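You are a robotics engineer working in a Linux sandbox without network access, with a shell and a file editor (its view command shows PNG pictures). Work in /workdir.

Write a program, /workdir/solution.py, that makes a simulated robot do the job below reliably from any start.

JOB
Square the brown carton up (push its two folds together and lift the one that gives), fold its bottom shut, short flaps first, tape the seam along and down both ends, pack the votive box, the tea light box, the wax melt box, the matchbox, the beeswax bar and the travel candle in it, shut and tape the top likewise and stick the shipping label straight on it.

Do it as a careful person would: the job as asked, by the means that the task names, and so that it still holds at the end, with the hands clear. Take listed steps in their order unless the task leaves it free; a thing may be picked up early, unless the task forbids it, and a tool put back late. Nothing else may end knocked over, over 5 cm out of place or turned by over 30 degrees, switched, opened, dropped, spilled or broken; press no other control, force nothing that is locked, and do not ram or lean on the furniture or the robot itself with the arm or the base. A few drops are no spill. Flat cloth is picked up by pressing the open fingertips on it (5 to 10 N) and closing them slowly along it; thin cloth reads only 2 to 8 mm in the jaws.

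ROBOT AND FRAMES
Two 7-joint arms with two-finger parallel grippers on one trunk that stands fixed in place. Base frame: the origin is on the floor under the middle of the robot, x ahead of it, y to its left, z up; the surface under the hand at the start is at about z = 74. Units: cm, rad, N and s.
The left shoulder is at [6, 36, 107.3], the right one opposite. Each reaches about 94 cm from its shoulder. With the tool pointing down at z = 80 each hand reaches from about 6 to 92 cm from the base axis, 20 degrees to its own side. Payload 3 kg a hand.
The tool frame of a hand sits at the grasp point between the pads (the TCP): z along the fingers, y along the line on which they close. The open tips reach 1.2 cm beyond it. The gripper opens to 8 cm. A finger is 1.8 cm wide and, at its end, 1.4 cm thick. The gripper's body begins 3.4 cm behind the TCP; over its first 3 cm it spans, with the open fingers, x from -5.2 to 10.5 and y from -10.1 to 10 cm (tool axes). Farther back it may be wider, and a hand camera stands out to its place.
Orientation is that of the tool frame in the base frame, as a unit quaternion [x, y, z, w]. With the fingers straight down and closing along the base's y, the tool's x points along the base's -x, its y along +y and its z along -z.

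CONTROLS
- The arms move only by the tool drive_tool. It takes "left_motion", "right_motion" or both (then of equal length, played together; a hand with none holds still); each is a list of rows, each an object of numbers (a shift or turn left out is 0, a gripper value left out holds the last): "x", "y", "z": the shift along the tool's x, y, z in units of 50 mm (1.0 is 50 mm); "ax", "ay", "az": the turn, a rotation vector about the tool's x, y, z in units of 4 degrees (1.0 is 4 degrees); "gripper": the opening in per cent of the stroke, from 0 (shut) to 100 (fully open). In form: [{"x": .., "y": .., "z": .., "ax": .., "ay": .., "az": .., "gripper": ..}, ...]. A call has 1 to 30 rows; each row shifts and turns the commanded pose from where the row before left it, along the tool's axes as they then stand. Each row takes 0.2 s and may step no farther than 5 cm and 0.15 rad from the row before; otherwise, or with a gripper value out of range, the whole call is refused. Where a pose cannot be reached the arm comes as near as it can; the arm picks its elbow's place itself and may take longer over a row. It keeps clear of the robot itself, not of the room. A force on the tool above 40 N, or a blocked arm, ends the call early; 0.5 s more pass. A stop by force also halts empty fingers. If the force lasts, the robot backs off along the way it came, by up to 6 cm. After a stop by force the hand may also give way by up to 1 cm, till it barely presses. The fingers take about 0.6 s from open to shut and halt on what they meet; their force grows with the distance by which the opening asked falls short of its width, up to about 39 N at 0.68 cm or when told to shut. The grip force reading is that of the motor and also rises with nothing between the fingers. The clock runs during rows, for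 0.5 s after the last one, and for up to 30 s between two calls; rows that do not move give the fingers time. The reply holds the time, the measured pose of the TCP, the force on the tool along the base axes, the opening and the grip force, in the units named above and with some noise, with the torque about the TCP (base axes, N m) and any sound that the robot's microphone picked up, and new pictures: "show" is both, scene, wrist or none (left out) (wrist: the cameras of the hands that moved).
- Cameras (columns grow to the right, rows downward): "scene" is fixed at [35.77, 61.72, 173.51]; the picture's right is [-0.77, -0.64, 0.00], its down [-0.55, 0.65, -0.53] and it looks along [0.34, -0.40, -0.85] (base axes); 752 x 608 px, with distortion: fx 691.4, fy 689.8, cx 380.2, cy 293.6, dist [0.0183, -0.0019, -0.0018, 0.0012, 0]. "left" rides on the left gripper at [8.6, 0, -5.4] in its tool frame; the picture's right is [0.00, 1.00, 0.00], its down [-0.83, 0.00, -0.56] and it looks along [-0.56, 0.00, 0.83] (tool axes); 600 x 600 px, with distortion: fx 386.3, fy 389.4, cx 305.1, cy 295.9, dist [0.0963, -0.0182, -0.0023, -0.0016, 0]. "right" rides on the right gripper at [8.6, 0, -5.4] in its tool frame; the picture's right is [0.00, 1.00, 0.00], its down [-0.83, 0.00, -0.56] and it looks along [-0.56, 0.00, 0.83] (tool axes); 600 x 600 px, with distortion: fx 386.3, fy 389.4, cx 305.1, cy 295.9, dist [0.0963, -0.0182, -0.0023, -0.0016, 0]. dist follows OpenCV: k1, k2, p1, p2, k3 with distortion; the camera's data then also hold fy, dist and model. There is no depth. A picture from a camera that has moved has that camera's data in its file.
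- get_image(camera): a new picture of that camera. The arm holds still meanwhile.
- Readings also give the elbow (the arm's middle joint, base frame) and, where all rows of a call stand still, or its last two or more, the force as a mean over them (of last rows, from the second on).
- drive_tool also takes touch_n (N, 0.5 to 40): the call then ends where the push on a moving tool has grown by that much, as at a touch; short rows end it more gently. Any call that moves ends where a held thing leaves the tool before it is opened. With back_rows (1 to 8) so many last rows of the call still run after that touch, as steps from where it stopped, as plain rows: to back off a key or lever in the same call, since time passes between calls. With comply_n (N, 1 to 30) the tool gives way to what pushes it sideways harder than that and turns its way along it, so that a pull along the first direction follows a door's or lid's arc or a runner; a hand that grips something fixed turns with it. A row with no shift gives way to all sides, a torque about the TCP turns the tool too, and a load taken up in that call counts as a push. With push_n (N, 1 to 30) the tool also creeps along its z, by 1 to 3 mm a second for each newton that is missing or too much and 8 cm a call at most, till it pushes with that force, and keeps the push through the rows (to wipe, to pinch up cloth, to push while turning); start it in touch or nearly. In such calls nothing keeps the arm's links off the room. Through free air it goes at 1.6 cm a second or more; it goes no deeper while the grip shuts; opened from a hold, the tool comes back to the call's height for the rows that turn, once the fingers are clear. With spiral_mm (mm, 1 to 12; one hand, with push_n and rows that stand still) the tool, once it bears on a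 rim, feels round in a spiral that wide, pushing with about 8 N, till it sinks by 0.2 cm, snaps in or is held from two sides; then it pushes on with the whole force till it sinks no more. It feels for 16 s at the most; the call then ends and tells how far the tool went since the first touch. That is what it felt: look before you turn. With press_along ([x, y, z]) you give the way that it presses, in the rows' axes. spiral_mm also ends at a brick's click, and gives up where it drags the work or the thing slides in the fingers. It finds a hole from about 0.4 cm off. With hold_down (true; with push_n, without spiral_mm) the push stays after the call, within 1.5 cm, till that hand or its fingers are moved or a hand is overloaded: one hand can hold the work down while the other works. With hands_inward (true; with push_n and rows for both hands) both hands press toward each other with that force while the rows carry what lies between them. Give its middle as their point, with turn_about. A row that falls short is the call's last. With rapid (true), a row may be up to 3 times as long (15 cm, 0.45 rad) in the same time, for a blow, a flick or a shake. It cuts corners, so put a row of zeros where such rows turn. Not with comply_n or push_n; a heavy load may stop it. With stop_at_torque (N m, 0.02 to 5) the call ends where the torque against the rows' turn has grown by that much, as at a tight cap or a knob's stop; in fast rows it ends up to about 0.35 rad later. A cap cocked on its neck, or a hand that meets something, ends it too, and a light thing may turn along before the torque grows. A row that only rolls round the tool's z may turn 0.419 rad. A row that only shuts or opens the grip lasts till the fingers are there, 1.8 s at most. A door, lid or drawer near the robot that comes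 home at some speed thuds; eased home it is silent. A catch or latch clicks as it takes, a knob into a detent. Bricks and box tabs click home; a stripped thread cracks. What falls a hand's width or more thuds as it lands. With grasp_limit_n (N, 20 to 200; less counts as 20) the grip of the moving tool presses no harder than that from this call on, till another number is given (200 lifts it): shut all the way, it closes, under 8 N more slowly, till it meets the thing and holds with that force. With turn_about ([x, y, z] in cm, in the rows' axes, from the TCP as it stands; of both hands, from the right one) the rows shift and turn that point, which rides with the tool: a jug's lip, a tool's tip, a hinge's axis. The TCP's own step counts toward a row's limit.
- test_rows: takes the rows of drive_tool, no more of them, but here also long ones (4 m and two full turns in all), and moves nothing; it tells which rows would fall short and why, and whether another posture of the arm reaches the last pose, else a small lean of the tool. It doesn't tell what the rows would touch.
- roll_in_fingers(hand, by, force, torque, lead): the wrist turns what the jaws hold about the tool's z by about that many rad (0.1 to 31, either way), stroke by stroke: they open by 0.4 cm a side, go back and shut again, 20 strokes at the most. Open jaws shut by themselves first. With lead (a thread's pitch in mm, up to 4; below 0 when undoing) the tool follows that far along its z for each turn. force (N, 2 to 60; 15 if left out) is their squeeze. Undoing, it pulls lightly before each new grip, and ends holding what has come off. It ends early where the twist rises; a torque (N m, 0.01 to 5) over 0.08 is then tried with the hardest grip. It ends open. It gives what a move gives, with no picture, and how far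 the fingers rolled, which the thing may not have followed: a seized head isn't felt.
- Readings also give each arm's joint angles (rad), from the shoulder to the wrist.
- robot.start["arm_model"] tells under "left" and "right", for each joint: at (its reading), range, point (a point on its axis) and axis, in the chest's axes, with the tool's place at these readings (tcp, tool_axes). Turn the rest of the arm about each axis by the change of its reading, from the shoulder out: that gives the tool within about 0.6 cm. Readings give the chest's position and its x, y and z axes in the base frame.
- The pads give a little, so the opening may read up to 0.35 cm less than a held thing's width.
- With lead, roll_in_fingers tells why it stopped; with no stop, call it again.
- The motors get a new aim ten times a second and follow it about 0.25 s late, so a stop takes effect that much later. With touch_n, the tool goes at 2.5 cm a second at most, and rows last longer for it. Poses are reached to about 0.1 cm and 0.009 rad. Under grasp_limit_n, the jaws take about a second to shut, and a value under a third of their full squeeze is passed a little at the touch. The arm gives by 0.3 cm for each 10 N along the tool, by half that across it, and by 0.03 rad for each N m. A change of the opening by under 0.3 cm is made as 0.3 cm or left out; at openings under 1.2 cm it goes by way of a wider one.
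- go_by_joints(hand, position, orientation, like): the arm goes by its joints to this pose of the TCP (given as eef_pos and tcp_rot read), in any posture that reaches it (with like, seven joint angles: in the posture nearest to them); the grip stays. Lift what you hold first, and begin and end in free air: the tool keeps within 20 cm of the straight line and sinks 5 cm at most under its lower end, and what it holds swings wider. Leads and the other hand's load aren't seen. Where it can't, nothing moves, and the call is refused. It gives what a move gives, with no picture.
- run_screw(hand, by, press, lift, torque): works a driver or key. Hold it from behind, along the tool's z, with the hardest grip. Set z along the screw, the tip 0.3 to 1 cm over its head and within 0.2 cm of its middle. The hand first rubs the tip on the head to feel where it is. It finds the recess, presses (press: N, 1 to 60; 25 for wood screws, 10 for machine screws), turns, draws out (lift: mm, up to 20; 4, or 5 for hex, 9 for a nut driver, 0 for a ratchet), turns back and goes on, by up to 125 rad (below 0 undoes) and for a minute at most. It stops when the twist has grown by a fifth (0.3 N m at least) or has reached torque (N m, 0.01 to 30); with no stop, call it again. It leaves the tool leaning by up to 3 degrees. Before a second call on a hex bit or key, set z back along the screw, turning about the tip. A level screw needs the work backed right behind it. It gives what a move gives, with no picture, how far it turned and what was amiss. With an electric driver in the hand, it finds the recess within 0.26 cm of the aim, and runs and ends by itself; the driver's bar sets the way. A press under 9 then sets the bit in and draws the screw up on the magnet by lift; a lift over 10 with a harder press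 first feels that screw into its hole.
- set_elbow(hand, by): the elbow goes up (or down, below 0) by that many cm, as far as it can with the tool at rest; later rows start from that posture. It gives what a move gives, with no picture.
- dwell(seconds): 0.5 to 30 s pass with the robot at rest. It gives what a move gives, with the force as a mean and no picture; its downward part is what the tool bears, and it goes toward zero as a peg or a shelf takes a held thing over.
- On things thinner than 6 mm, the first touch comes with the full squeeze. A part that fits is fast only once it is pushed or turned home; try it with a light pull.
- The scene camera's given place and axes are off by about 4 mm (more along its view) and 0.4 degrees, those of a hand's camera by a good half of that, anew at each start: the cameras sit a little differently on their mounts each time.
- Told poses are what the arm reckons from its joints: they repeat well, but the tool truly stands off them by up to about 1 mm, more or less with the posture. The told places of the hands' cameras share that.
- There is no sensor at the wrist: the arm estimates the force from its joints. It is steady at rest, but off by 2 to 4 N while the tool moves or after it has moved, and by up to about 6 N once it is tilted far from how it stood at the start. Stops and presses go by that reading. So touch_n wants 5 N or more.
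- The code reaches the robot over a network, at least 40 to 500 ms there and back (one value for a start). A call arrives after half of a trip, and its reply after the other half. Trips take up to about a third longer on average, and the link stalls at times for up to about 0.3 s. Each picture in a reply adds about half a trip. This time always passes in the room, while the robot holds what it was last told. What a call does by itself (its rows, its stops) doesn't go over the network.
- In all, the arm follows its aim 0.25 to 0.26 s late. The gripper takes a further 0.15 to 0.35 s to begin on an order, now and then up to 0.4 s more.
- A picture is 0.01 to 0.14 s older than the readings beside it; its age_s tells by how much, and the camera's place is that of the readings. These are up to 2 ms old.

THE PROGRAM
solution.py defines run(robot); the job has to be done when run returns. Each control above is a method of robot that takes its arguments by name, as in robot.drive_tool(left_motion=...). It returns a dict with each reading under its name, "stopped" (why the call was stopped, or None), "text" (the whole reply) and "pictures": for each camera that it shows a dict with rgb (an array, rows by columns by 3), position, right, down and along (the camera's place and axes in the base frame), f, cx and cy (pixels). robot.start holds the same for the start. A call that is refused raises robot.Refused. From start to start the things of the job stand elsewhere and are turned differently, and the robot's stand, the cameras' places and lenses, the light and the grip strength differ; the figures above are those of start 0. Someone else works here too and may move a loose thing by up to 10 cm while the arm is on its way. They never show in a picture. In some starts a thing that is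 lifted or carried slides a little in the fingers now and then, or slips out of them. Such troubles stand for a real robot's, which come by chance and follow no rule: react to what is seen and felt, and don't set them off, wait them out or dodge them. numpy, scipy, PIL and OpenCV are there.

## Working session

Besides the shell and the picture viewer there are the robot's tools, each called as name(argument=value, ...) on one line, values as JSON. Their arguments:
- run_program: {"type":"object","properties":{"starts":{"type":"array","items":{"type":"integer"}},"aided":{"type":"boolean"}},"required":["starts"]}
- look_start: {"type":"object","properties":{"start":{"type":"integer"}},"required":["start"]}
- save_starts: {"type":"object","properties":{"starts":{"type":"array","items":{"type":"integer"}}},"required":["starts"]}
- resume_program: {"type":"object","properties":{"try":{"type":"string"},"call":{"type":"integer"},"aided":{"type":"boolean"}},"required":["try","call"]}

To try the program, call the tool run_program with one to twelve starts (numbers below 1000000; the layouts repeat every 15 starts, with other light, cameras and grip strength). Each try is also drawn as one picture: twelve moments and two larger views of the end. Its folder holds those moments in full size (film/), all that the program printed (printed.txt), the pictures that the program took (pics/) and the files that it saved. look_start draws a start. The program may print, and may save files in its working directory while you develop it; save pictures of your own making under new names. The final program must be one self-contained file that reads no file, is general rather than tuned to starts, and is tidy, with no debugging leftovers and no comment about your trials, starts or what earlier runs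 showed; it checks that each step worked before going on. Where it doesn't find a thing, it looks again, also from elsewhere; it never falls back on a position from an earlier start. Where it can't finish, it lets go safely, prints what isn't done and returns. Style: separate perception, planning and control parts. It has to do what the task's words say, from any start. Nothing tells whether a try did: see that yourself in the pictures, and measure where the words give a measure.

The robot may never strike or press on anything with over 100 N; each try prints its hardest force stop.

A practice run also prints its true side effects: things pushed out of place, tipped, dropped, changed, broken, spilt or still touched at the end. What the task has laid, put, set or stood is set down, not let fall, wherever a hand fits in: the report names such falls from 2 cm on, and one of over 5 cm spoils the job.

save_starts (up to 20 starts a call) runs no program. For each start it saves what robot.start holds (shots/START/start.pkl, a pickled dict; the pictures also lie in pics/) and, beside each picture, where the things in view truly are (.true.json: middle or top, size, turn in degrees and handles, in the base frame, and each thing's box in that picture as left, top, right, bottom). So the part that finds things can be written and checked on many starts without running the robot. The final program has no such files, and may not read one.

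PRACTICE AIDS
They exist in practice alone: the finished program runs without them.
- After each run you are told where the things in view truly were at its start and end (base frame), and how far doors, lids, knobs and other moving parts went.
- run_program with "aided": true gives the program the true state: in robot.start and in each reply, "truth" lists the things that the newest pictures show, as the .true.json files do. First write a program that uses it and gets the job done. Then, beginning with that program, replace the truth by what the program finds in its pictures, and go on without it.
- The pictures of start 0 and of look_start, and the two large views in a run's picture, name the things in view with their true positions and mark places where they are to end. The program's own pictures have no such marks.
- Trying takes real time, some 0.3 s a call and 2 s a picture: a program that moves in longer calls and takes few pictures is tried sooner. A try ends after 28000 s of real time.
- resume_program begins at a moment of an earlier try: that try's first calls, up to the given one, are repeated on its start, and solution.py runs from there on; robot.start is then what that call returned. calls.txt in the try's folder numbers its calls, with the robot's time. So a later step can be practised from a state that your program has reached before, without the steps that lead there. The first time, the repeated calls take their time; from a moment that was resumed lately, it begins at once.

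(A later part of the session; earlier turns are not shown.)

```bash
cd /workdir/dev; cat b_see.py
```

```text
from a_core import *  #D


# ======================================================================================================================
# Perception: colour masks from the hand cameras, and silhouettes of the models fitted to them
# ======================================================================================================================

# Range of hue and least saturation, once the table has been balanced to grey.
COLOUR = {TEA: (195, 228, 0.2), VOTIVE: (250, 295, 0.17), WAX: (100, 160, 0.17), MATCHES: (-18, 16, 0.3),
          BEESWAX: (34, 58, 0.55), CANDLE: (34, 58, 0.55), "card": (20, 46, 0.3), "tape": (16, 38, 0.67),
          "red": (-18, 16, 0.5), "handle": (-18, 9, 0.5)}


def reported_pose(reply, hand):
    return Pose(reply[hand + "_eef_pos"], Rotation.from_quat(reply[hand + "_tcp_rot"]).as_matrix())


def grown(mask, pixels):
    """The mask dilated by so many pixels, or eroded where that is below zero."""
    kernel = cv2.getStructuringElement(cv2.MORPH_ELLIPSE, (2 * abs(pixels) + 1,) * 2)
    return (cv2.dilate if pixels > 0 else cv2.erode)(mask.astype(np.uint8), kernel) > 0


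def blobs(mask, least=60):
    """Convex outlines of the mask's connected parts, largest first."""
    contours = cv2.findContours(mask.astype(np.uint8), cv2.RETR_EXTERNAL, cv2.CHAIN_APPROX_SIMPLE)[0]
    return [cv2.convexHull(c) for c in sorted(contours, key=cv2.contourArea, reverse=True) if cv2.contourArea(c) > least]


class View:
    """One picture of a hand camera, undistorted and balanced against the table's colour `white`."""

    def __init__(self, reply, hand, white=None):
        picture = reply["pictures"][hand]
        self.lens = np.array([[picture["f"], 0, picture["cx"]], [0, picture.get("fy", picture["f"]), picture["cy"]], [0, 0, 1]])
        self.camera = Pose(picture["position"], np.column_stack([picture[axis] for axis in ("right", "down", "along")]))
        rgb = cv2.undistort(np.ascontiguousarray(picture["rgb"]), self.lens, np.array(picture.get("dist", [0] * 5), float))
        rgb = cv2.GaussianBlur(rgb.astype(np.float32), (0, 0), 1.0)
        self.shape = rgb.shape[:2]
        self.pixels = np.dstack(np.meshgrid(np.arange(self.shape[1]), np.arange(self.shape[0])))
        self.ground = self.on_level(self.pixels, TABLE)
        frame = np.pad(np.zeros(np.subtract(self.shape, 8), bool), 4, constant_values=True)
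        self.hidden = frame | grown(self.draw([part for h in HANDS for part in self._robot_parts(reply, h, h == hand)]), 7)
        self.white = self._table_colour(rgb) if white is None else white
        self.rgb = (rgb / self.white).astype(np.float32)
        hue, self.saturation, self.value = cv2.split(cv2.cvtColor(self.rgb, cv2.COLOR_RGB2HSV))
        self.hue = (hue + 40) % 360 - 40

    @staticmethod
    def _robot_parts(reply, hand, own):
        pose, boxes = reported_pose(reply, hand), hand_boxes(reply[hand + "_gripper_width"])
        if own:
            return [pose.carry(box(*corners)) for corners in boxes[3:]]
        link = box((-7, -7, -7), (7, 7, 7))
        forearm = np.vstack([pose.at(0, 0, -21) + link, reply[hand + "_elbow"] + link])
        return [pose.carry(box(*corners)) for corners in (*boxes, ((-5, -5, -26), (5, 5, -11)))] + [forearm]

    def _table_colour(self, rgb):
        greyish = rgb.min(axis=2) > 0.7 * rgb.max(axis=2)
        return np.median(rgb[self.over_table(TABLE) & greyish & ~self.hidden], axis=0)

    def project(self, points):
        local = self.camera.local(points)
        depth = np.maximum(local[:, 2], 1.0)
        return local[:, :2] / depth[:, None] * self.lens.diagonal()[:2] + self.lens[:2, 2], depth

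    def on_level(self, pixels, z):
        """Where the rays through the pixels meet a level plane."""
        plane = (np.asarray(pixels, float) - self.lens[:2, 2]) / self.lens.diagonal()[:2]
        rays = plane @ self.camera.R[:, :2].T + self.camera.R[:, 2]
        return self.camera.p + rays * (z - self.camera.p[2]) / np.minimum(rays[..., 2:], -0.02)

    def over_table(self, z):
        """The pixels that show the working part of the table, for things of about that height."""
        x, y = np.moveaxis(self.on_level(self.pixels, z)[..., :2], -1, 0)
        return (self.ground[..., 0] > TABLE_EDGE - 3) & (x < 98) & (y > -62) & (y < 78)

    def fill(self, outlines):
        mask = np.zeros(self.shape, np.uint8)
        for outline in outlines:
            cv2.fillConvexPoly(mask, cv2.convexHull(np.round(outline).astype(np.int32)), 1)
        return mask > 0

    def draw(self, parts):
        return self.fill([self.project(part)[0] for part in parts if self.camera.local(part)[:, 2].max() > 1])

    def colour(self, name):
        low, high, saturation = COLOUR[name]
        return (self.hue > low) & (self.hue < high) & (self.saturation > saturation) & (self.value > 0.06)

    def middle(self, mask, z):
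        return self.on_level(self.pixels[mask].mean(axis=0), z)


class Sighting:
    """The mask of a thing in a view, with each pixel's signed distance from the mask's edge."""

    def __init__(self, view, mask, hidden=False):
        self.view, self.mask, self.hidden = view, mask, view.hidden | hidden
        outside, inside = (cv2.distanceTransform(m.astype(np.uint8), cv2.DIST_L2, 5) for m in (~mask, mask))
        self.field = cv2.GaussianBlur(np.clip(outside - inside + mask - 0.5, -150, 150).astype(np.float32), (0, 0), 1.0)

    def outline(self, parts):
        """Visible points of the parts' silhouette, as weights on their corners."""
        corners = self.view.project(np.vstack(parts))[0]
        weights, first = [], 0
        for part in parts:
            hull = first + cv2.convexHull(corners[first:first + len(part)].astype(np.float32), returnPoints=False).ravel()
            for a, b in zip(hull, np.roll(hull, 1)):
                count = min(int(np.linalg.norm(corners[a] - corners[b]) / 7 + 0.7), 200)
                shares = (np.arange(count) + 0.5) / max(count, 1)
                weights.append(np.zeros((count, len(corners))))
                weights[-1][:, a], weights[-1][:, b] = shares, 1 - shares
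            first += len(part)
        weights = np.vstack(weights)
        unseen = self.hidden | grown(self.view.draw(parts), -2)
        column, row = np.clip(np.round(weights @ corners), 0, np.subtract(self.view.shape[::-1], 1)).astype(int).T
        return weights[~unseen[row, column]]

    def overlap(self, parts):
        """How well the parts cover the mask where both can be seen, from 0 to 1."""
        drawn, seen = self.view.draw(parts), ~self.hidden
        return (drawn & self.mask & seen).sum() / (((drawn | self.mask) & seen).sum() + 1)

    def in_sight(self, part):
        """1 where most of the part can be seen, and less where less of it can."""
        whole = cv2.contourArea(cv2.convexHull(self.view.project(part)[0].astype(np.float32))) + 1
        return min((self.view.draw([part]) & ~self.hidden).sum() / whole / 0.7, 1)

    def misses(self, parts, outline):
        """How far outside the mask each point of the outline lies, in cm."""
        corners, depth = self.view.project(np.vstack(parts))
        pixels = map_coordinates(self.field, (outline @ corners).T[::-1], output=float, order=1, mode="nearest")
        return pixels * (outline @ depth) / self.view.lens[0, 0]


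def fit(model, guess, spread, sightings, scales=(2.5, 1.0, 0.4, 0.15)):
    """The values near `guess` for which the silhouette of model(values) fits best, and the share of it that fits."""
    guess, spread = np.array(guess, float), np.array(spread, float)
    values = guess

    def misses(trial):
        parts = model(trial)
        return np.concatenate([sighting.misses(parts, outline) for sighting, outline in zip(sightings, outlines)])

    def residuals(change):
        miss = misses(guess + change * spread)
        return scale * np.r_[np.sign(miss) * np.sqrt(np.log1p((miss / scale) ** 2)), 1.5 * change]

    for scale in scales:
        outlines = [sighting.outline(model(values)) for sighting in sightings]
        if sum(map(len, outlines)) < 12:
            return guess, 0.0
        values = guess + spread * least_squares(residuals, (values - guess) / spread, max_nfev=12, ftol=1e-4).x
    return values, float(np.mean(np.abs(misses(values)) < 0.35))


def best_fit(model, guesses, spread, sightings, enough=0.85):
    """Fit from one guess after the other, until one fits well enough."""
    best = guesses[0], 0.0
    for guess in guesses:
        best = max(best, fit(model, guess, spread, sightings), key=lambda result: result[1])
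        if best[1] > enough:
            break
    return best


def find_table_end(view):
    """The y at which the table ends on the left: the first sharp line that runs away from the robot, or the view's end."""
    ys = np.arange(48, 86, 0.5)
    points = np.array([[x, y, TABLE] for y in ys for x in range(55, 92)])
    column, row = np.clip(np.round(view.project(points)[0]), 0, np.subtract(view.shape[::-1], 1)).astype(int).T
    colours = np.log(view.rgb[row, column] + 0.05).reshape(len(ys), -1, 3)
    seen = ~view.hidden[row, column].reshape(len(ys), -1)
    for k in range(len(ys) - 3):
        steps = np.abs(colours[k + 3] - colours[k]).max(axis=1)[seen[k] & seen[k + 3]]
        if len(steps) < 12 or np.percentile(steps, 30) > 0.1:
            return ys[k + 2]
    return ys[-1]


def card_sighting(view, covers):
    """Card and the tape on it. The floor has about the same colour, so outlines against it are left out, as against `covers`."""
    mask = grown(grown(view.colour("card"), -1), 3)
    return Sighting(view, grown(mask, -2), (view.ground[..., 0] < TABLE_EDGE) | grown(view.draw(covers), 4))


def nearby(values):
    """A guess, and others around it for a thing that may have been moved."""
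    offsets = [(0, 0, 0)] + [(7 * cos(a), 7 * sin(a), 0) for a in range(0, 360, 60)] + [(0, 0, -20), (0, 0, 20)]
    return [np.r_[np.add(values[:3], offset), values[3:]] for offset in offsets]


def find_flat_carton(view):
    """A first guess of the flat carton from the largest patch of plain card."""
    x, y, _ = np.moveaxis(view.ground, -1, 0)
    plain = view.colour("card") & ~view.colour("tape") & (x > TABLE_EDGE) & (np.abs(y) < 55) & view.over_table(TABLE)
    patches = blobs(grown(grown(grown(grown(plain, -1), 4), -8), 5), 5000)
    if not patches:
        return None
    (x, y), (width, height), angle = cv2.minAreaRect(view.on_level(patches[0][:, 0], TABLE + 1)[:, :2].astype(np.float32))
    yaw = wrap(angle + (90 if width > height else 0), 180)
    return LyingCarton(*(np.array([x, y]) - (LONG - SHORT) / 2 * heading(yaw + 90)[:2]), yaw, 2)


def fit_lying_carton(views, guess, covers=(), flat=False):
    sightings = [card_sighting(view, covers) for view in views]
    guesses = nearby(guess.values)
    guesses[1:1] = [[*guess.values[:3], skew] for skew in (() if flat else (2, 25, 50, 85))]
    values, quality = best_fit(lambda v: LyingCarton(*v).parts(), guesses, [6, 6, 15, 0.1 if flat else 20], sightings, 0.72)
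    return LyingCarton(*values), quality


def fit_standing_carton(views, guess, covers=()):
    sightings = [card_sighting(view, covers) for view in views]
    guesses = nearby(guess.values)
    guesses[1:1] = [guess.with_flaps(*flaps).values for flaps in ((0, 0), (78, 0), (78, 40), (90, 90), (78, -58), (0, -58))]
    values, quality = best_fit(lambda v: StandingCarton(guess.upright, *v).parts(), guesses, [6, 6, 15, 4, 12, 12, 12, 12], sightings, 0.7)
    return StandingCarton(guess.upright, *values), quality


def agreement(views, parts, covers):
    """The share of the parts' visible outline that lies on an edge of card; 1 where too little of it shows to tell."""
    sightings = [card_sighting(view, covers) for view in views]
    misses = np.concatenate([sighting.misses(parts, sighting.outline(parts)) for sighting in sightings])
    return float(np.mean(np.abs(misses) < 0.9)) if len(misses) > 25 else 1.0


def seam_taped(views, top):
    """Whether the seam shows the colour of tape from end to end, and the card beside it does not."""
    def share(view, x, y):
        patch = view.draw([top.carry(box((x - 2, y - 1, 0), (x + 2, y + 1, 0)))]) & ~view.hidden
        return (view.colour("tape") & patch).sum() / max(patch.sum(), 1)

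    return any(all(share(view, x, 0) - share(view, x, 5.5) > 0.5 for x in (-8, -4, 0, 4, 8)) for view in views)


def tail_taped(views, top, end):
    """Whether tape runs well down the far end wall (1) or the near one (-1): its colour is deeper than the card's on both sides."""
    x = end * (LONG / 2 + CARD)

    def saturation(view, y, z):
        patch = view.draw([top.carry(box((x, y - 0.8, z - 0.25), (x, y + 0.8, z + 0.25)))]) & ~view.hidden
        return np.median(view.saturation[patch]) if patch.any() else np.nan

    return any(all(saturation(view, 0, z) - saturation(view, y, z) > 0.05 for y in (-5, 5) for z in (-2, -3, -4))
               for view in views if end * top.local(view.camera.p)[0] > abs(x))


def shows_good(view, name, pose):
    """Whether the good's colour shows where it would be at this pose. Glare may hide most of it."""
    patch = view.draw([pose.carry(good_shape(name))]) & ~view.hidden
    return (view.colour(name) & patch).sum() > 0.05 * patch.sum()


def good_masks(view, name, hidden):
    """Patches of a good's colour, with the print and the glare on them filled in."""
    low, high = COLOUR[name][:2]
    strong = grown(grown(view.colour(name), -1), 1) & ~view.hidden & ~hidden
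    pale = (view.hue > low - 8) & (view.hue < high + 8) & (view.saturation > 0.1) & (view.saturation < 0.35) & (view.value > 1.15)
    for outline in blobs(grown(grown(strong | pale | (view.saturation < 0.12) & (view.value > 1.55), 2), -2)):
        mask = view.fill([outline])
        if (mask & strong).sum() > 0.15 * mask.sum():
            yield mask


def fit_good(view, name, stance, covers, known=None):
    """The best fit of the good in a stance to each patch of its colour, as (pose, quality); `covers` may hide it.

    A patch that is cut off fits in several ways, so the way that the good is `known` to stand is tried first.
    """
    shape, hidden, found = stance.carry(good_shape(name)), view.draw(covers), []
    yaws = [0, 60, 120] if tipped(stance) else {CANDLE: [0], VOTIVE: [0, 45]}.get(name, [0, 60, 120])

    def model(values):
        return [Pose.level(*values[:2], TABLE, values[2]).carry(shape)]

    def rated(sighting, *guess):
        values, share = fit(model, guess, [3, 3, 90], [sighting], (1.0, 0.5, 0.25, 0.12))
        return sighting.overlap(model(values)) * (1 + share) / 2, *values

    for mask in good_masks(view, name, hidden):
        x, y, _ = view.middle(mask, TABLE + shape[:, 2].mean())
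        if not (48 < x < 100 and -62 < y < 80 and 0.3 < mask.sum() / (view.draw(model([x, y, 0])).sum() + 1) < 2):
            continue
        sighting = Sighting(view, mask, hidden)
        fits = [rated(sighting, *known.p[:2], known.yaw)] if known and math.dist(known.p[:2], (x, y)) < 4 else []
        if not fits or fits[0][0] < 0.8:
            fits += [rated(sighting, x, y, yaw) for yaw in yaws]
        quality, x, y, yaw = max(fits)
        found.append((Pose.level(x, y, TABLE, yaw) * stance, quality * sighting.in_sight(*model([x, y, yaw]))))
    return found


def find_goods(view, names, covers, known, aside=(), fallen=()):
    """The goods that stand on the table in this view; those `aside` may be cut off, so only a clear fit counts for them.

    Those that may have `fallen` can also stand tipped. Two of the goods share a colour, so each patch goes to the better fit.
    """
    places = [(quality - 0.06 * tipped(pose), name, pose) for name in names for stance in stances(name)[:3 if name in fallen else 1]
              for pose, quality in fit_good(view, name, stance, covers, known.get(name)) if quality > (0.75 if name in aside or tipped(pose) else 0.62)]
    found = {}
    for _, name, pose in sorted(places, key=lambda place: -place[0]):
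        if name not in found and all(np.linalg.norm(pose.p - other.p) > 2.8 for other in found.values()):
            found[name] = pose
    return found


def fit_gun(view, guess=None, covers=()):
    """The gun as it lies on its side, and the quality of the fit, which is low unless its handle shows."""
    guesses = [] if guess is None else [[*guess.p[:2], guess.yaw]]
    reds = [view.middle(view.fill([outline]), GUN_LEVEL + 2) for outline in blobs(view.colour("red") & view.over_table(GUN_LEVEL), 300)[:4]]
    for hub, handle in ((a, b) for a in reds for b in reds if 7 < np.linalg.norm(a - b) < 16):
        yaw = bearing(hub - handle) - 11
        guesses.append([*(hub - rot(Z, yaw) @ GUN_ROLL.mean(axis=0))[:2], yaw])

    def model(values):
        return [Pose.level(*values[:2], GUN_LEVEL, values[2]).carry(part) for part in (GUN_HANDLE, GUN_ROLL)]

    cover = grown(view.draw(covers), 3)
    sighting = Sighting(view, grown(grown(view.colour("red") | view.colour("tape") & ~cover, 2), -2), cover)
    best = None, 0.0
    for start in guesses:
        values, share = fit(model, start, [5, 5, 20], [sighting])
        handle = view.draw(model(values)[:1])
        shown = (handle & view.colour("red")).sum() / (handle.sum() + 1)
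        best = max(best, (Pose.level(*values[:2], GUN_LEVEL, values[2]), share * min(shown / 0.4, 1)), key=lambda result: result[1])
        if best[1] > 0.75:
            break
    return best


def fit_gun_on_edge(view, covers):
    """The gun as it stands on its roll and the end of its handle, and the quality of the fit. Its plate may hide much of the roll."""
    def stood(values):
        return Pose.level(*values[:2], GUN_LEVEL, values[2]) * GUN_ON_EDGE

    def model(values):
        return [stood(values).carry(GUN_HANDLE)]

    best, middle = (None, 0.0), GUN_ON_EDGE.carry(GUN_HANDLE).mean(axis=0)
    for outline in blobs(grown(grown(view.colour("red") & view.over_table(GUN_LEVEL), 1), -1), 600)[:3]:
        mask = view.fill([outline])
        sighting = Sighting(view, mask, view.draw(covers))
        for yaw in range(0, 360, 45):
            values, _ = fit(model, [*(view.middle(mask, GUN_LEVEL + middle[2]) - rot(Z, yaw) @ middle)[:2], yaw], [4, 4, 60], [sighting])
            roll = view.draw([stood(values).carry(GUN_ROLL)])
            taped = (roll & view.colour("tape")).sum() / (roll.sum() + 1)
            best = max(best, (stood(values), sighting.overlap(model(values)) * min(taped / 0.2, 1)), key=lambda result: result[1])
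    return best


def held_handle(view, hand):
    """The mask of the handle in the fingers, and whether its end shows: too glossy for colour, that is the first sharp edge."""
    mask = grown(grown(view.colour("handle"), -2), 2)
    (left, top), (right, _) = view.project(hand.carry(np.array([[0, -1, 0], [0, 1, 0]])))[0].astype(int)
    margin = (right - left) // 4
    colours = np.log(view.rgb[top:-40, left + margin:right - margin].mean(axis=1) + 0.02)
    steps = np.abs(colours[4:] - colours[:-4]).max(axis=1)
    if steps.max() < 0.4:
        return mask, False
    first = np.argmax(steps > 0.55 * steps.max())
    end = top + 2 + first + np.argmax(steps[first:first + 8])
    mask[top:end, left:right], mask[end:] = True, False
    return mask, True


def fit_gun_seat(view, hand, first=None):
    """How the gun sits between the pads, as for gun_grip, and the quality of that fit.

    Once the seat is known from a `first` view, the gun can only slide and turn, and twist the jaws a little.
    """
    middle = GUN_HANDLE.mean(axis=0)
    rounded = np.vstack([middle + (GUN_HANDLE - middle) * scale for scale in ([1, 1, 0.4], [1, 0.7, 0.95])])

    def model(values):
        return [(hand.turned(hand.R[:, 2], values[4], hand.p) * gun_grip(values).inverse()).carry(rounded - ROLLER)]

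    def quality(values):
        return red.overlap(model(values))

    mask, end_shows = held_handle(view, hand)
    red = Sighting(view, mask)
    if first is None:
        guesses, spread = [np.zeros(5)], [3, 0.3, 1, 10, 0.01]
    else:
        guesses = [np.r_[first + [slide, 0, 0, turn], 0] for slide in ([0] if end_shows else [-3, -6]) for turn in (0, -12, 12)]
        spread = [3, 0.1, 0.03, 10, 5]
    best = max((fit(model, guess, spread, [red], (0.5, 0.2, 0.08, 0.03))[0] for guess in guesses), key=quality)
    return best[:4], quality(best)


def fit_label(view, level=LABEL_LEVEL):
    """The label, as the patch of its size that is much whiter than what lies around it."""
    best, whiteness = (None, 0.0), view.value * (1 - view.saturation)

    def model(values):
        return [Pose.level(*values[:2], level, values[2]).carry(LABEL)]

    for brightness in (1.35, 1.2, 1.1, 1.55, 0.95):
        bright = (view.value > brightness) & (view.saturation < 0.22) & view.over_table(level) & ~view.hidden
        for outline in blobs(grown(grown(grown(grown(bright, -1), 1), 6), -6), 1500)[:4]:
            mask = view.fill([outline])
            x, y, _ = view.middle(mask, level)
            size = mask.sum() / (view.draw(model([x, y, 0])).sum() + 1)
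            if not 0.6 < size < 1.4 or np.median(whiteness[grown(mask, 8) & ~grown(mask, 3)]) > 0.65 * np.median(whiteness[mask]):
                continue
            sighting = Sighting(view, mask)
            for yaw in (-30, 30):
                values, share = fit(model, [x, y, yaw], [3, 3, 60], [sighting], (1.0, 0.5, 0.25, 0.12))
                label = Pose.level(*values[:2], level, wrap(values[2], 180))
                quality = share * sighting.overlap(model(values)) * sighting.in_sight(*model(values))
                best = max(best, (label, quality), key=lambda result: result[1])
        if best[1] > 0.85:
            break
    return best
```

```bash
cd /workdir/dev; cat c_plan.py
```

```text
from a_core import *  #D


# ======================================================================================================================
# Planning: reach, clearance, and the poses of the hands in each step
# ======================================================================================================================

PARK = {LEFT: Pose([44, 46, 110], DOWN, 8), RIGHT: Pose([44, -36, 110], DOWN, 8)}


def spare_reach(hand, pose):
    """How much farther the arm could stretch at this pose."""
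    along = pose.R[:, 2]
    wrist = pose.p - 21.0 * along - SHOULDER[hand]
    return 71.2 - math.hypot(np.linalg.norm(np.cross(wrist, along)) - 8.8, wrist @ along)


def within_reach(hand, pose, spare):
    """The pose, drawn toward the shoulder if the arm would have less reach to spare."""
    return pose.shifted(max(0, spare - spare_reach(hand, pose)) * unit(SHOULDER[hand] - pose.p))


def forearm_end(hand, pose):
    along, wrist = pose.R[:, 2], pose.at(0, 0, -21)
    return wrist + 8.8 * unit(np.cross(along, np.cross(SHOULDER[hand] - wrist, along)))


def wrist_bend(hand, pose):
    """About how far the fingers point up from the line of the forearm, which they can by 27."""
    line, along = forearm_end(hand, pose) - SHOULDER[hand], pose.R[:, 2]
    length = np.linalg.norm(line)
    forearm = math.acos(min((39.3 ** 2 + length ** 2 - 32.7 ** 2) / (2 * 39.3 * length), 1)) - math.asin(line[2] / length)
    return 12 + math.degrees(forearm - math.atan2(-along[2], along[:2] @ unit(line[:2])))


def lean(R):
    """Split a tool frame into the swing of its fingers from straight down (a rotation vector) and the camera's heading."""
    axis = np.cross(-Z, R[:, 2])
    swing = axis * math.atan2(np.linalg.norm(axis), -R[2, 2]) / max(np.linalg.norm(axis), 1e-9)
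    return swing, bearing(Rotation.from_rotvec(-swing).apply(R[:, 0]))


def wrist_roll(hand, pose):
    """About how far the last joint stands from the middle of its range, which ends at 164 either way."""
    return wrap(lean(pose.R)[1] - bearing(pose.p - SHOULDER[hand]) - 135 * SIDE[hand])


def plain_posture(hand, pose):
    """Rough joint angles for the pose with the elbow up."""
    turn, roll = bearing(pose.p - SHOULDER[hand]), wrist_roll(hand, pose)
    return [-SIDE[hand] * turn, 0, 0, 126, 0, 57, SIDE[hand] * roll - 45]


def swing_over(hand, start, goal):
    """Waypoints from one pose to another that turn the hand the way its last joint allows."""
    (swing0, camera0), (swing1, _) = lean(start.R), lean(goal.R)
    turn = (wrist_roll(hand, goal) + bearing(goal.p - SHOULDER[hand])
            - wrist_roll(hand, start) - bearing(start.p - SHOULDER[hand]))
    count = int(max(abs(turn), math.degrees(np.linalg.norm(swing1 - swing0))) / 22.4) + 1
    return [Pose(start.p + (goal.p - start.p) * share,
                 Rotation.from_rotvec(swing0 + (swing1 - swing0) * share).as_matrix() @ tool_axes(-Z, heading(camera0 + turn * share)),
                 goal.jaw) for share in np.arange(1, count + 1) / count]


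def carrying_way(start, goal, load, level):
    """The left hand's way from over one pose to over another, high enough that it and its load stay above a level."""
    points = np.vstack([load, *(box(*corners) for corners in hand_boxes(8))])
    way = [pose.shifted((level - pose.carry(points)[:, 2].min()) * Z) for pose in (start, *swing_over(LEFT, start, goal))]
    return [pose.shifted(max(0, 1 - spare_reach(LEFT, pose)) * unit((SHOULDER[LEFT] - pose.p) * [1, 1, 0])) for pose in way[:-1]] + way[-1:]


def eye_pose(eye, target):
    """The open hand with its camera at `eye` and the target a little off the picture's middle, clear of the fingers."""
    sight = unit(np.subtract(target, eye))
    ahead = heading(bearing(sight))
    return Pose.placing([8.6, 0, -5.4], eye, rot(np.cross(Z, ahead), 24) @ tool_axes(sight, -ahead), 8)


def beyond_far_wall(top):
    """The left hand with its camera out beyond the carton's far wall, looking back at it."""
    e1 = top.R[:, 0]
    return within_reach(LEFT, Pose(top.at(LONG / 2 + 8, 1, 13), tool_axes(sin(20) * e1 - cos(20) * Z, e1), 8), 2)


def gap(points, others):
    return float(cKDTree(points).query(others)[0].min(initial=99))


def hand_gap(pose, jaw, points):
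    """The least distance from the hand's parts to any of the points."""
    boxes, local = hand_boxes(jaw), pose.local(points)
    local = local[np.linalg.norm(local, axis=1) < 20]
    beyond = np.maximum(boxes[:, :1] - local, local - boxes[:, 1:])
    return float((np.linalg.norm(np.maximum(beyond, 0), axis=2) + np.minimum(beyond.max(axis=2), 0)).min(initial=99))


def wrist_gap(hand, pose, points):
    """The least distance from the wrist and the forearm to any of the points."""
    wrist, inner = pose.at(0, 0, -21), forearm_end(hand, pose)
    back = unit(SHOULDER[hand] - inner)
    return min(float(np.linalg.norm(points - centre, axis=1).min(initial=99)) - radius
               for centre, radius in ((pose.at(0, 0, -14), 5), (wrist, 6), (inner, 7.5), (inner + 10 * back, 6), (inner + 20 * back, 5)))


def fold_fingers(carton, lane):
    """Both shut hands outside the folds of the nearly flat carton, `lane` along the tube from its middle."""
    axis, across, low = carton.axis, carton.across, TABLE + TIP + 0.1
    left, right = carton.hinge + lane * axis + (LONG + 1.7) * across, carton.fold(carton.skew) + lane * axis - 1.7 * across
    return {LEFT: Pose([*left[:2], low], tool_axes(-Z, across), 0),
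            RIGHT: Pose([*right[:2], max(low + 0.05, right[2] - 0.4)], tool_axes(-Z, -across), 0)}


def plan_lane(carton, obstacles):
    """Where along the folds the fingers have most room: (merit, room, lane)."""
    choices = []
    for lane in np.arange(-3, 3.1, 1.0):
        room = min(min(hand_gap(pose, 0, obstacles), spare_reach(hand, pose), 1.2) for hand, pose in fold_fingers(carton, lane).items())
        choices.append((room - abs(lane) / 15, room, lane))
    return max(choices)


def plan_drag(carton, obstacles):
    """The shift of the flat carton that leaves room for the fingers at both folds."""
    tree, body, choices = cKDTree(obstacles), cloud(carton.parts()), []
    present = tree.query(body)[0].min()
    for by in (left * Y - back * X for back in range(0, 13, 2) for left in range(-4, 5)):
        if carton.hinge[0] + by[0] > 60 or not by[0]:
            free = min(tree.query(body + share * by, distance_upper_bound=2)[0].min() for share in (0.5, 1))
            choices.append((plan_lane(carton.shifted(by), obstacles)[0] + min(free - min(present, 1), 0) - np.linalg.norm(by) / 40, by))
    return max(choices, key=lambda choice: choice[0])[1]


def brace_pose(carton):
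    """The left fingers against the left fold, the hand leaning away from the wall that rises there."""
    corner = carton.hinge + (LONG - 0.4 + 0.5 * ramp(carton.skew, 45, 85)) * carton.across + 0.7 * Z
    return Pose.placing([-0.9, 0, TIP], corner, rot(carton.axis, -28) @ tool_axes(-Z, carton.across), 0)


def hook_pose(carton, skew, sink=0.0):
    """The right hand over the raised fold: one fingertip on the back wall, the other outside the right wall."""
    across, tilt, half = carton.across, 20, 2.0
    fingers, closing = sin(tilt) * across - cos(tilt) * Z, cos(tilt) * across + sin(tilt) * Z
    inner, outer, fold = TIP * fingers + half * closing, TIP * fingers - half * closing, carton.fold(skew)
    height = fold[2] + CARD - sink - inner[2]
    drop = fold[2] - (height + outer[2])
    by_tip = (drop * cos(skew) - CARD) / sin(skew)
    by_pad = (drop + CARD / 2) * sin(tilt) / cos(tilt) - CARD * sin(skew)
    return Pose(fold * [1, 1, 0] + (min(by_tip, by_pad) - outer @ across) * across + height * Z, tool_axes(fingers, -carton.axis), 2 * half)


def brace_way(carton, lane):
    return [brace_pose(carton).shifted(lane * carton.axis + out * carton.across) for out in (0, 2)]


def brace_room(carton, lane, obstacles):
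    return min(hand_gap(pose, 0, obstacles) for pose in brace_way(carton, lane))


def plan_creasing_lane(carton, obstacles):
    """Where along the tube the one hand has room to brace it, and the other can reach over."""
    def merit(lane):
        reach = spare_reach(RIGHT, hook_pose(carton, 137).shifted(lane * carton.axis))
        return min(brace_room(carton, lane, obstacles), 0.8) + min(reach, 0.8) - abs(lane) / 10

    return max((-3, -2, -1, 0, 1, 2, 3), key=merit)


def plan_opening_shift(carton, lane, obstacles):
    """Where to slide the half-open carton, so that the right arm can take its fold all the way over."""
    choices = []
    for back in range(0, 11):
        for right in range(2, 15):
            by = -back * X - right * carton.across
            moved = carton.shifted(by, 35)
            room = min(gap(cloud(moved.parts() + moved.shifted(0, 137).parts()), obstacles), brace_room(moved, lane, obstacles))
            reach = spare_reach(RIGHT, hook_pose(moved, 137))
            if moved.hinge[0] > 60 or not back:
                choices.append((3 * min(room, 1.5) + min(reach, 4) - abs(moved.middle[0] - 67) / 8 - abs(moved.hinge[1] + 5) / 10, by))
    return max(choices, key=lambda choice: choice[0])[1]


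def gun_grasp(gun, grip=GUN_GRASP):
    return Pose(gun.at(*ROLLER), gun.R) * grip


def gun_frame(roller, travel, slope):
    """The gun with its roller at a point, the handle leading and `slope` degrees above level."""
    u, v = -cos(slope) * travel - sin(slope) * Z, -sin(slope) * travel + cos(slope) * Z
    return Pose(roller, np.column_stack([u, v, np.cross(u, v)]))


def held_gun(hand, grip):
    return [(hand * grip.inverse()).carry(part - ROLLER) for part in GUN_PARTS]


def carried_low(hand, grip, clearance):
    """The hand at the height where the gun in it clears the table by that much, and its body the feeder."""
    gun, body = np.vstack(held_gun(hand, grip)), hand.carry(box(*hand_boxes(0)[0]))
    return hand.shifted(max(TABLE + clearance - gun[:, 2].min(), LABEL_LEVEL + min(clearance, 2) - body[:, 2].min()) * Z)


def gun_turn(flat, raised, grip, clearance):
    """Low waypoints over the gun's place that turn the hand from `flat` to the orientation `raised`, with no swing to the right."""
    def right_end(hand):
        return np.vstack(held_gun(hand, grip))[:, 1].min()

    way, drawn_in = [], (flat.p[0] - 73) * X
    for share in np.linspace(0, 1, 10):
        camera = unit(flat.R[:, 0] + share * (raised[:, 0] - flat.R[:, 0]))
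        fingers = flat.R[:, 2] + min(1.5 * share, 1) * (raised[:, 2] - flat.R[:, 2])
        hand = Pose(flat.p - min(2 * share, 1) * drawn_in, tool_axes(fingers - camera * (camera @ fingers), camera))
        way.append(carried_low(hand.shifted(max(right_end(flat) - right_end(hand), 0) * Y), grip, clearance))
    return way


def beside(top, hand):
    """The hand moved sideways till the gun in it is clear of the carton's right wall."""
    return hand.shifted(min(-15 - top.local(hand.p)[1], 0) * top.R[:, 1])


def plan_slide(gun, place, obstacles):
    """The gun's poses on the best way over the table to its place, from a search over where its roll is and how it is turned."""
    home, spacing = np.array([22, 14, 25]), np.array([1.5, 1.5, 8.0])
    goal = np.r_[place.at(*GUN_HUB)[:2], place.yaw]
    nodes = goal + (np.moveaxis(np.indices((34, 50, 51)), 0, -1) - home) * spacing
    spots, outline = nodes[:, :, 0, :2], np.unique(np.round((cloud(GUN_PARTS) - GUN_HUB)[:, :2] / 1.5), axis=0) * 1.5
    tree = cKDTree(np.unique(np.round(obstacles[obstacles[:, 2] < GUN_LEVEL + 3, :2]), axis=0))
    turns = [rot(Z, -yaw)[:2, :2] for yaw in nodes[0, 0, :, 2]]
    rubbing = [np.exp(-tree.query(spots[:, :, None] + outline @ turn, distance_upper_bound=5)[0] / 1.1).sum(axis=2) for turn in turns]
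    hubs, handles = nodes[..., :2], nodes[..., :2] + np.array([-15.8, -2.6]) @ turns
    beyond = np.min([np.maximum(np.linalg.norm(held - SHOULDER[hand][:2], axis=3) - 80, room - tree.query(held)[0])
                     for hand in HANDS for held, room in ((hubs, 5), (handles, 8))], axis=0)
    cost = 6 * np.stack(rubbing, axis=2) + 10 * np.maximum(np.maximum(beyond, TABLE_EDGE + 6 - hubs[..., 0]), 0)
    moves = np.moveaxis(np.indices((3, 3, 3)), 0, -1) - 1
    lengths, remaining = np.linalg.norm(moves, axis=3), np.full(cost.shape, 1e9)
    remaining[tuple(home)] = 0
    for _ in range(100):
        remaining = np.minimum(remaining, grey_erosion(remaining, structure=-lengths, mode="nearest") + cost)
    off = np.r_[gun.at(*GUN_HUB)[:2] - goal[:2], wrap(gun.yaw - place.yaw)]
    node, poses = np.clip(home + np.round(off / spacing).astype(int), 0, np.subtract(cost.shape, 1)), [gun]
    while remaining[tuple(node)] > 0 and len(poses) < 100:
        around = np.clip(node + moves.reshape(-1, 3), 0, np.subtract(cost.shape, 1))
        node = around[np.argmin(remaining[tuple(around.T)] + 0.99 * lengths.ravel())]
        x, y, yaw = nodes[tuple(node)]
        poses.append(Pose.placing(GUN_HUB, [x, y, GUN_LEVEL + GUN_HUB[2]], rot(Z, yaw)))
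    return poses


def gun_holds():
    """The hand's holds on the lying gun, in the gun's frame and plainest first: pressed on its roll, or else pinching its handle."""
    for tilt, off, jaw in ((0, 0, 6), (10, 0, 6), (11, 3.6, 3.5), (23, 3.6, 3.5), (35, 3.6, 3.5)):
        for side, turn in itertools.product((1, -1), range(0, 360, 15)):
            tip = GUN_HUB + side * off * heading(turn) + 0.9 * sin(tilt) * Z
            yield Pose.placing([0, 0, TIP], tip, rot(Z, turn) @ rot(Y, side * tilt) @ DOWN, jaw), False
    for roll, pitch, along, turn in itertools.product((0, 11, -11, 22, -22), (0, -15, 15, -30, 30), (-13, -10, -7), (0, 180)):
        pinch = Pose([along, -1.7, 0.3], rot(X, roll) @ rot(Y, pitch) @ rot(Z, turn) @ DOWN, 5)
        if hand_gap(pinch, pinch.jaw, cloud(GUN_PARTS[1:])) > 0.3:
            yield pinch, True


def sliding_way(hand, gun, place, obstacles):
    """The hand's way with the gun as far toward its place as it gets, or else to the hand's own side; and whether it pinches."""
    aside = itertools.takewhile(lambda pose: gap(obstacles, pose.carry(cloud(GUN_PARTS))) > 0.5,
                                (gun.shifted(k * (SIDE[hand] * Y - 0.3 * X)) for k in range(1, 7)))
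    for route in (plan_slide(gun, place, obstacles), [gun, *aside]):
        ways = [(list(itertools.takewhile(lambda pose: judge_grip(pose, obstacles, hand) > 0, (pose * hold for pose in route))), pinched)
                for hold, pinched in gun_holds()]
        way, pinched = max(ways, key=lambda choice: (len(choice[0]) - 1) * (0.7 if choice[1] else 1))
        if len(way) > 1:
            return way, pinched
    return [], False


def plan_station(gun, obstacles):
    """Where the carton is to stand: within reach of both arms, clear of the goods and of the hand that takes the gun."""
    def merit(spot):
        walls, flared = (cloud(StandingCarton(True, *spot, 0, 90, 0, flap, 0, flap).parts()) for flap in (0, -100))
        reach = spare_reach(RIGHT, gun_frame([spot[0] + LONG / 2 + 4, spot[1], TABLE + 5], -X, 87) * GUN_GRASP)
        return (min(gap(walls, obstacles), hand_gap(gun_grasp(gun), 6, walls), 4) + min(gap(flared, obstacles), 5) / 3
                + min(reach, 1.5) - abs(spot[0] - 63) / 4 - abs(spot[1] - 9) / 8)

    return Pose.level(*max(((x, y) for x in (61, 62, 63) for y in range(4, 15)), key=merit), TABLE, 0)


def on_flap(crease, inward, R, angle, reach, thickness=CARD):
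    """The pose whose shut fingertips touch the outer face of a flap, `reach` from its crease."""
    along, normal = cos(angle) * Z + sin(angle) * inward, sin(angle) * Z - cos(angle) * inward
    bulge = np.abs(normal @ R[:, :2]) @ [0.9, 1.4]
    return Pose.placing([0, 0, TIP], crease + reach * along + (thickness + bulge) * normal, R, 0)


# The goods go into two stacks in the lane that the short flaps leave free, in this order. For each: its place across
# the carton, its height over the floor, the lean of the hand, and how far off the good's middle the hand grips.
SLOTS = {TEA: (-0.8, 0.0, 25, 2.0), VOTIVE: (3.7, 0.0, 28, 0.0), CANDLE: (-4.4, 3.4, -5, 0.0),
         WAX: (3.1, 4.2, 18, 0.0), MATCHES: (-4.0, 7.1, 0, 0.0), BEESWAX: (3.3, 7.0, 10, 0.0)}


def slot_pose(carton, name):
    return carton.floor * Pose.level(0, *SLOTS[name][:2], 90)


def grip_on(name, tilt, offset=0.0, turn=0.0, roll=0.0):
    """The hand in the frame of a good, opened a little wider: leaning back from its camera by `tilt`, sideways by `roll`."""
    length, width, height = SIZE[name]
    skew = 0 if name == CANDLE else wrap(turn, 90)
    jaw = ((width if abs(wrap(turn, 180)) < 45 else length) + 1.8 * abs(sin(skew))) / cos(skew) + 2.0 + 2 * abs(sin(roll))
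    level = max(height - (0.3 if name == TEA and offset > 0 else 0.7), TIP * cos(tilt) + 0.9 * abs(sin(tilt)) + (jaw / 2 + 1.4) * abs(sin(roll)) + 0.25)
    return Pose([*(offset * heading(turn - skew))[:2], level], rot(Z, turn) @ rot(X, roll) @ rot(Y, -tilt) @ tool_axes(-Z, X), jaw)


def judge_grip(pose, obstacles, hand=LEFT):
    """Above zero where the hand can take this grip; the larger, the more room it has."""
    reach = min(spare_reach(hand, pose) - 0.6, spare_reach(hand, pose.backed(5)))
    limits = min(max(reach, reach / 2), (156 - abs(wrist_roll(hand, pose))) / 20, 9.2 - pose.jaw, 1.0)
    if limits < -0.6:
        return limits
    lowest = pose.carry(np.vstack([box(*corners) for corners in hand_boxes(0)[:3]]))[:, 2].min()
    return min(limits, (28 - wrist_bend(hand, pose)) / 5, lowest - TABLE - 0.3, wrist_gap(hand, pose, obstacles) - 1,
               *(hand_gap(pose.backed(back), min(pose.jaw, 8), obstacles) - 0.3 for back in (0, 2.5, 5, 8)))


def packing_grip(name, good, obstacles):
    """The grip that takes the good just as it is to be set in the carton, with its merit."""
    grips = [grip_on(name, *SLOTS[name][2:], turn) for turn in range(0, 360, {CANDLE: 15, VOTIVE: 90}.get(name, 180))]
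    merit, _, best = max((judge_grip(good * grip, obstacles), -abs(wrist_roll(LEFT, good * grip) + 30), k) for k, grip in enumerate(grips))
    return merit, grips[best]


def fetching_grip(name, good, obstacles):
    """The plainest grip that takes the good at all, with its merit."""
    choices, best = [], (-999, -9, None)
    for turn in range(0, 360, 15 if name == CANDLE else 90):
        end = -0.8 if name == CANDLE else 1.1 - SIZE[name][0 if turn % 180 == 0 else 1] / 2
        for skew in [0] if name == CANDLE else [0, -12, 12, -24, 24]:
            shapes = [(tilt, offset, roll, 0) for tilt in (0, -10, -20, -27, 10, 20, 30, 40, 50) for offset in (0, end / 2, end) for roll in (0, -6, 6, -12, 12)]
            shapes += [(tilt, end - beyond, 0, beyond) for tilt in (40, 45, 50) for beyond in (0.4, 0.8, 1.2, 1.6)]
            choices += [(abs(tilt) / 60 + abs(skew) / 20 + abs(offset) / 5 + abs(roll) / 16 + 2 * beyond ** 2, tilt, offset, turn + skew, roll)
                        for tilt, offset, roll, beyond in shapes]
    for cost, *shape in sorted(choices):
        if 1 - cost < best[0]:
            break
        grip = grip_on(name, *shape)
        merit = judge_grip(good * grip, obstacles)
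        best = max(best, (min(merit, 0.3) * 8 - 2.4 + merit - cost, merit, grip), key=lambda choice: choice[0])
    return best[1:]


def pushing_over(hand, foot, toward, tall, thickness, obstacles):
    """The shut hand's way that tips a thing over `toward` one side, from behind its top: (merit, way)."""
    edge, choices = foot + thickness / 2 * toward, []
    for tilt, turn in itertools.product((0, 12, 24, 36, 48), range(0, 360, 20)):
        R = rot(unit(np.cross(foot - SHOULDER[hand], Z)), tilt) @ tool_axes(-Z, heading(turn))
        way = [on_flap(edge, toward, R, angle, tall - 1.2, thickness) for angle in sweep(-1, 50, 5)]
        way.insert(0, way[0].shifted(-toward))
        choices.append((min(judge_grip(pose, obstacles, hand) for pose in way[::5]) - tilt / 200 - abs(wrist_roll(hand, way[0])) / 1000, way))
    return max(choices, key=lambda choice: choice[0])


def plan_laying_flat(name, good, obstacles, table_end):
    """The left hand's way that pushes a tipped good over, to the side where there is more room."""
    shape, thickness, choices = good_shape(name), SIZE[name][2], []
    middle = good.carry(shape).mean(axis=0)
    foot, tall = np.r_[middle[:2], TABLE], 2 * (middle[2] - TABLE)
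    for toward in (good.R[:, 2], -good.R[:, 2]):
        x, y, _ = foot + (thickness + tall) / 2 * toward
        flat = good.turned(np.cross(Z, toward), 90, foot + thickness / 2 * toward).carry(shape)
        merit, way = pushing_over(LEFT, foot, toward, tall, thickness, obstacles)
        choices.append((2 * merit + min(gap(cloud([flat]), obstacles), 2) + min(x - TABLE_EDGE - 6, table_end - y - 6, 88 - x, 0), way))
    return max(choices, key=lambda choice: choice[0])[1]


def goods_cloud(goods, but=None):
    return cloud([pose.carry(good_shape(name)) for name, pose in goods.items() if name != but])


def packed_after(name, goods):
    return {other: pose for other, pose in goods.items() if list(SLOTS).index(other) > list(SLOTS).index(name)}


def awkward_goods(goods, fixed):
    """Those that cannot be taken for packing when their turn comes."""
    return [name for name in SLOTS if name in goods
            and packing_grip(name, goods[name], np.vstack([fixed, goods_cloud(packed_after(name, goods))]))[0] < 0.3]


def hidden_goods(goods, fixed):
    """Those that cannot even be fetched when their turn comes."""
    return [name for name in awkward_goods(goods, fixed)
            if fetching_grip(name, goods[name], np.vstack([fixed, goods_cloud(packed_after(name, goods))]))[0] < 0.6]


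def plan_staging(name, goods, grip, fixed, table_end):
    """A free place on the table where a good can be set down from this grip and be taken up again for packing."""
    obstacles = np.vstack([fixed, goods_cloud(goods, name)])
    left_by_then = np.vstack([fixed, goods_cloud(packed_after(name, goods))])
    tree, roll = cKDTree(obstacles[:, :2]), wrist_roll(LEFT, goods[name] * grip)
    clearance = {(x, y): tree.query((x, y))[0] for x in np.arange(58, 82, 1.5) for y in np.arange(min(table_end - 6, 68), 26, -1.5)}
    spots = sorted((spot for spot in clearance if clearance[spot] > SIZE[name][1] / 2 + 1.2),
                   key=lambda spot: abs(spot[0] - 66) / 12 + abs(spot[1] - 48) / 20 - min(clearance[spot], 8))
    allowed = set(awkward_goods(goods, fixed)) - {name}

    def free_places(room, count):
        for spot in spots[:count]:
            places = [Pose.level(*spot, TABLE, goods[name].yaw + turn) for turn in range(0, 360, 20)]
            for place in sorted(places, key=lambda place: abs(wrist_roll(LEFT, place * grip) - roll)):
                if tree.query(goods_cloud({name: place})[:, :2])[0].min() > 1.2 and judge_grip(place * grip, obstacles) > min(room, 9.1 - grip.jaw):
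                    yield place

    for room, count, hindered in ((0.6, 40, allowed), (0.1, 150, allowed), (0.1, 300, set(goods))):
        for place in free_places(room, count):
            if packing_grip(name, place, left_by_then)[0] > room + 0.3 and set(awkward_goods({**goods, name: place}, fixed)) <= hindered:
                return place
    return next(free_places(0.3, 300), None) if name in hidden_goods(goods, fixed) else None


def plan_fetch(awkward, goods, present, reserved, table_end):
    """Which good to move, by which grip and where to: an awkward one, or else a neighbour that is in its way."""
    def grip_for(name, without=None):
        return fetching_grip(name, goods[name], np.vstack([present, goods_cloud({n: goods[n] for n in goods if n != without}, name)]))

    choices = [(name, *grip_for(name)) for name in awkward]
    name, merit, _ = max(choices, key=lambda choice: choice[1])
    if merit < 0.3:
        neighbours = [n for n in goods if n not in awkward and np.linalg.norm(goods[n].p - goods[name].p) < 15]
        choices += [(n, *grip_for(n)) for n in neighbours if grip_for(name, n)[0] > merit + 0.2]
    for name, merit, grip in sorted(choices, key=lambda choice: -choice[1]):
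        place = merit > -0.5 and plan_staging(name, goods, grip, np.vstack([present, reserved]), table_end)
        if place:
            return name, grip, place
    return None


# The right hand points nearly level for the label, which it can only with the forearm rolled over: elbow out, or in.
LABEL_POSTURES = [-60, 60, 55, 120, -135, 30, 0], [68, 62, -62, 120, 135, 35, -170]
LABEL_PLACE = Pose.level(0, -3.5, 0, 0)


def label_axes(forward, pitch):
    return tool_axes(cos(pitch) * forward - sin(pitch) * Z, np.cross(forward, Z))


def label_pinch(label):
    """The hand on the label's free end, which it bends up as it shuts."""
    R = label_axes(label.R[:, 0], 40)
    return Pose(label.at(2.85 - LABEL_LENGTH / 2, 0, 0.3) - 1.85 * R[:, 2], R, 4.8)


def laying_pose(place, slope):
    """The hand that holds the label's near end up at a slope, while its far end touches its place."""
    e1, length = place.R[:, 0], 10.35 - 0.6 * ramp(slope, 35, 14) ** 2
    return Pose(place.at(LABEL_LENGTH / 2 + 0.3, 0, 0) + length * (sin(slope) * Z - cos(slope) * e1), label_axes(e1, 50 + 8 * ramp(slope, 35, 18)))
```

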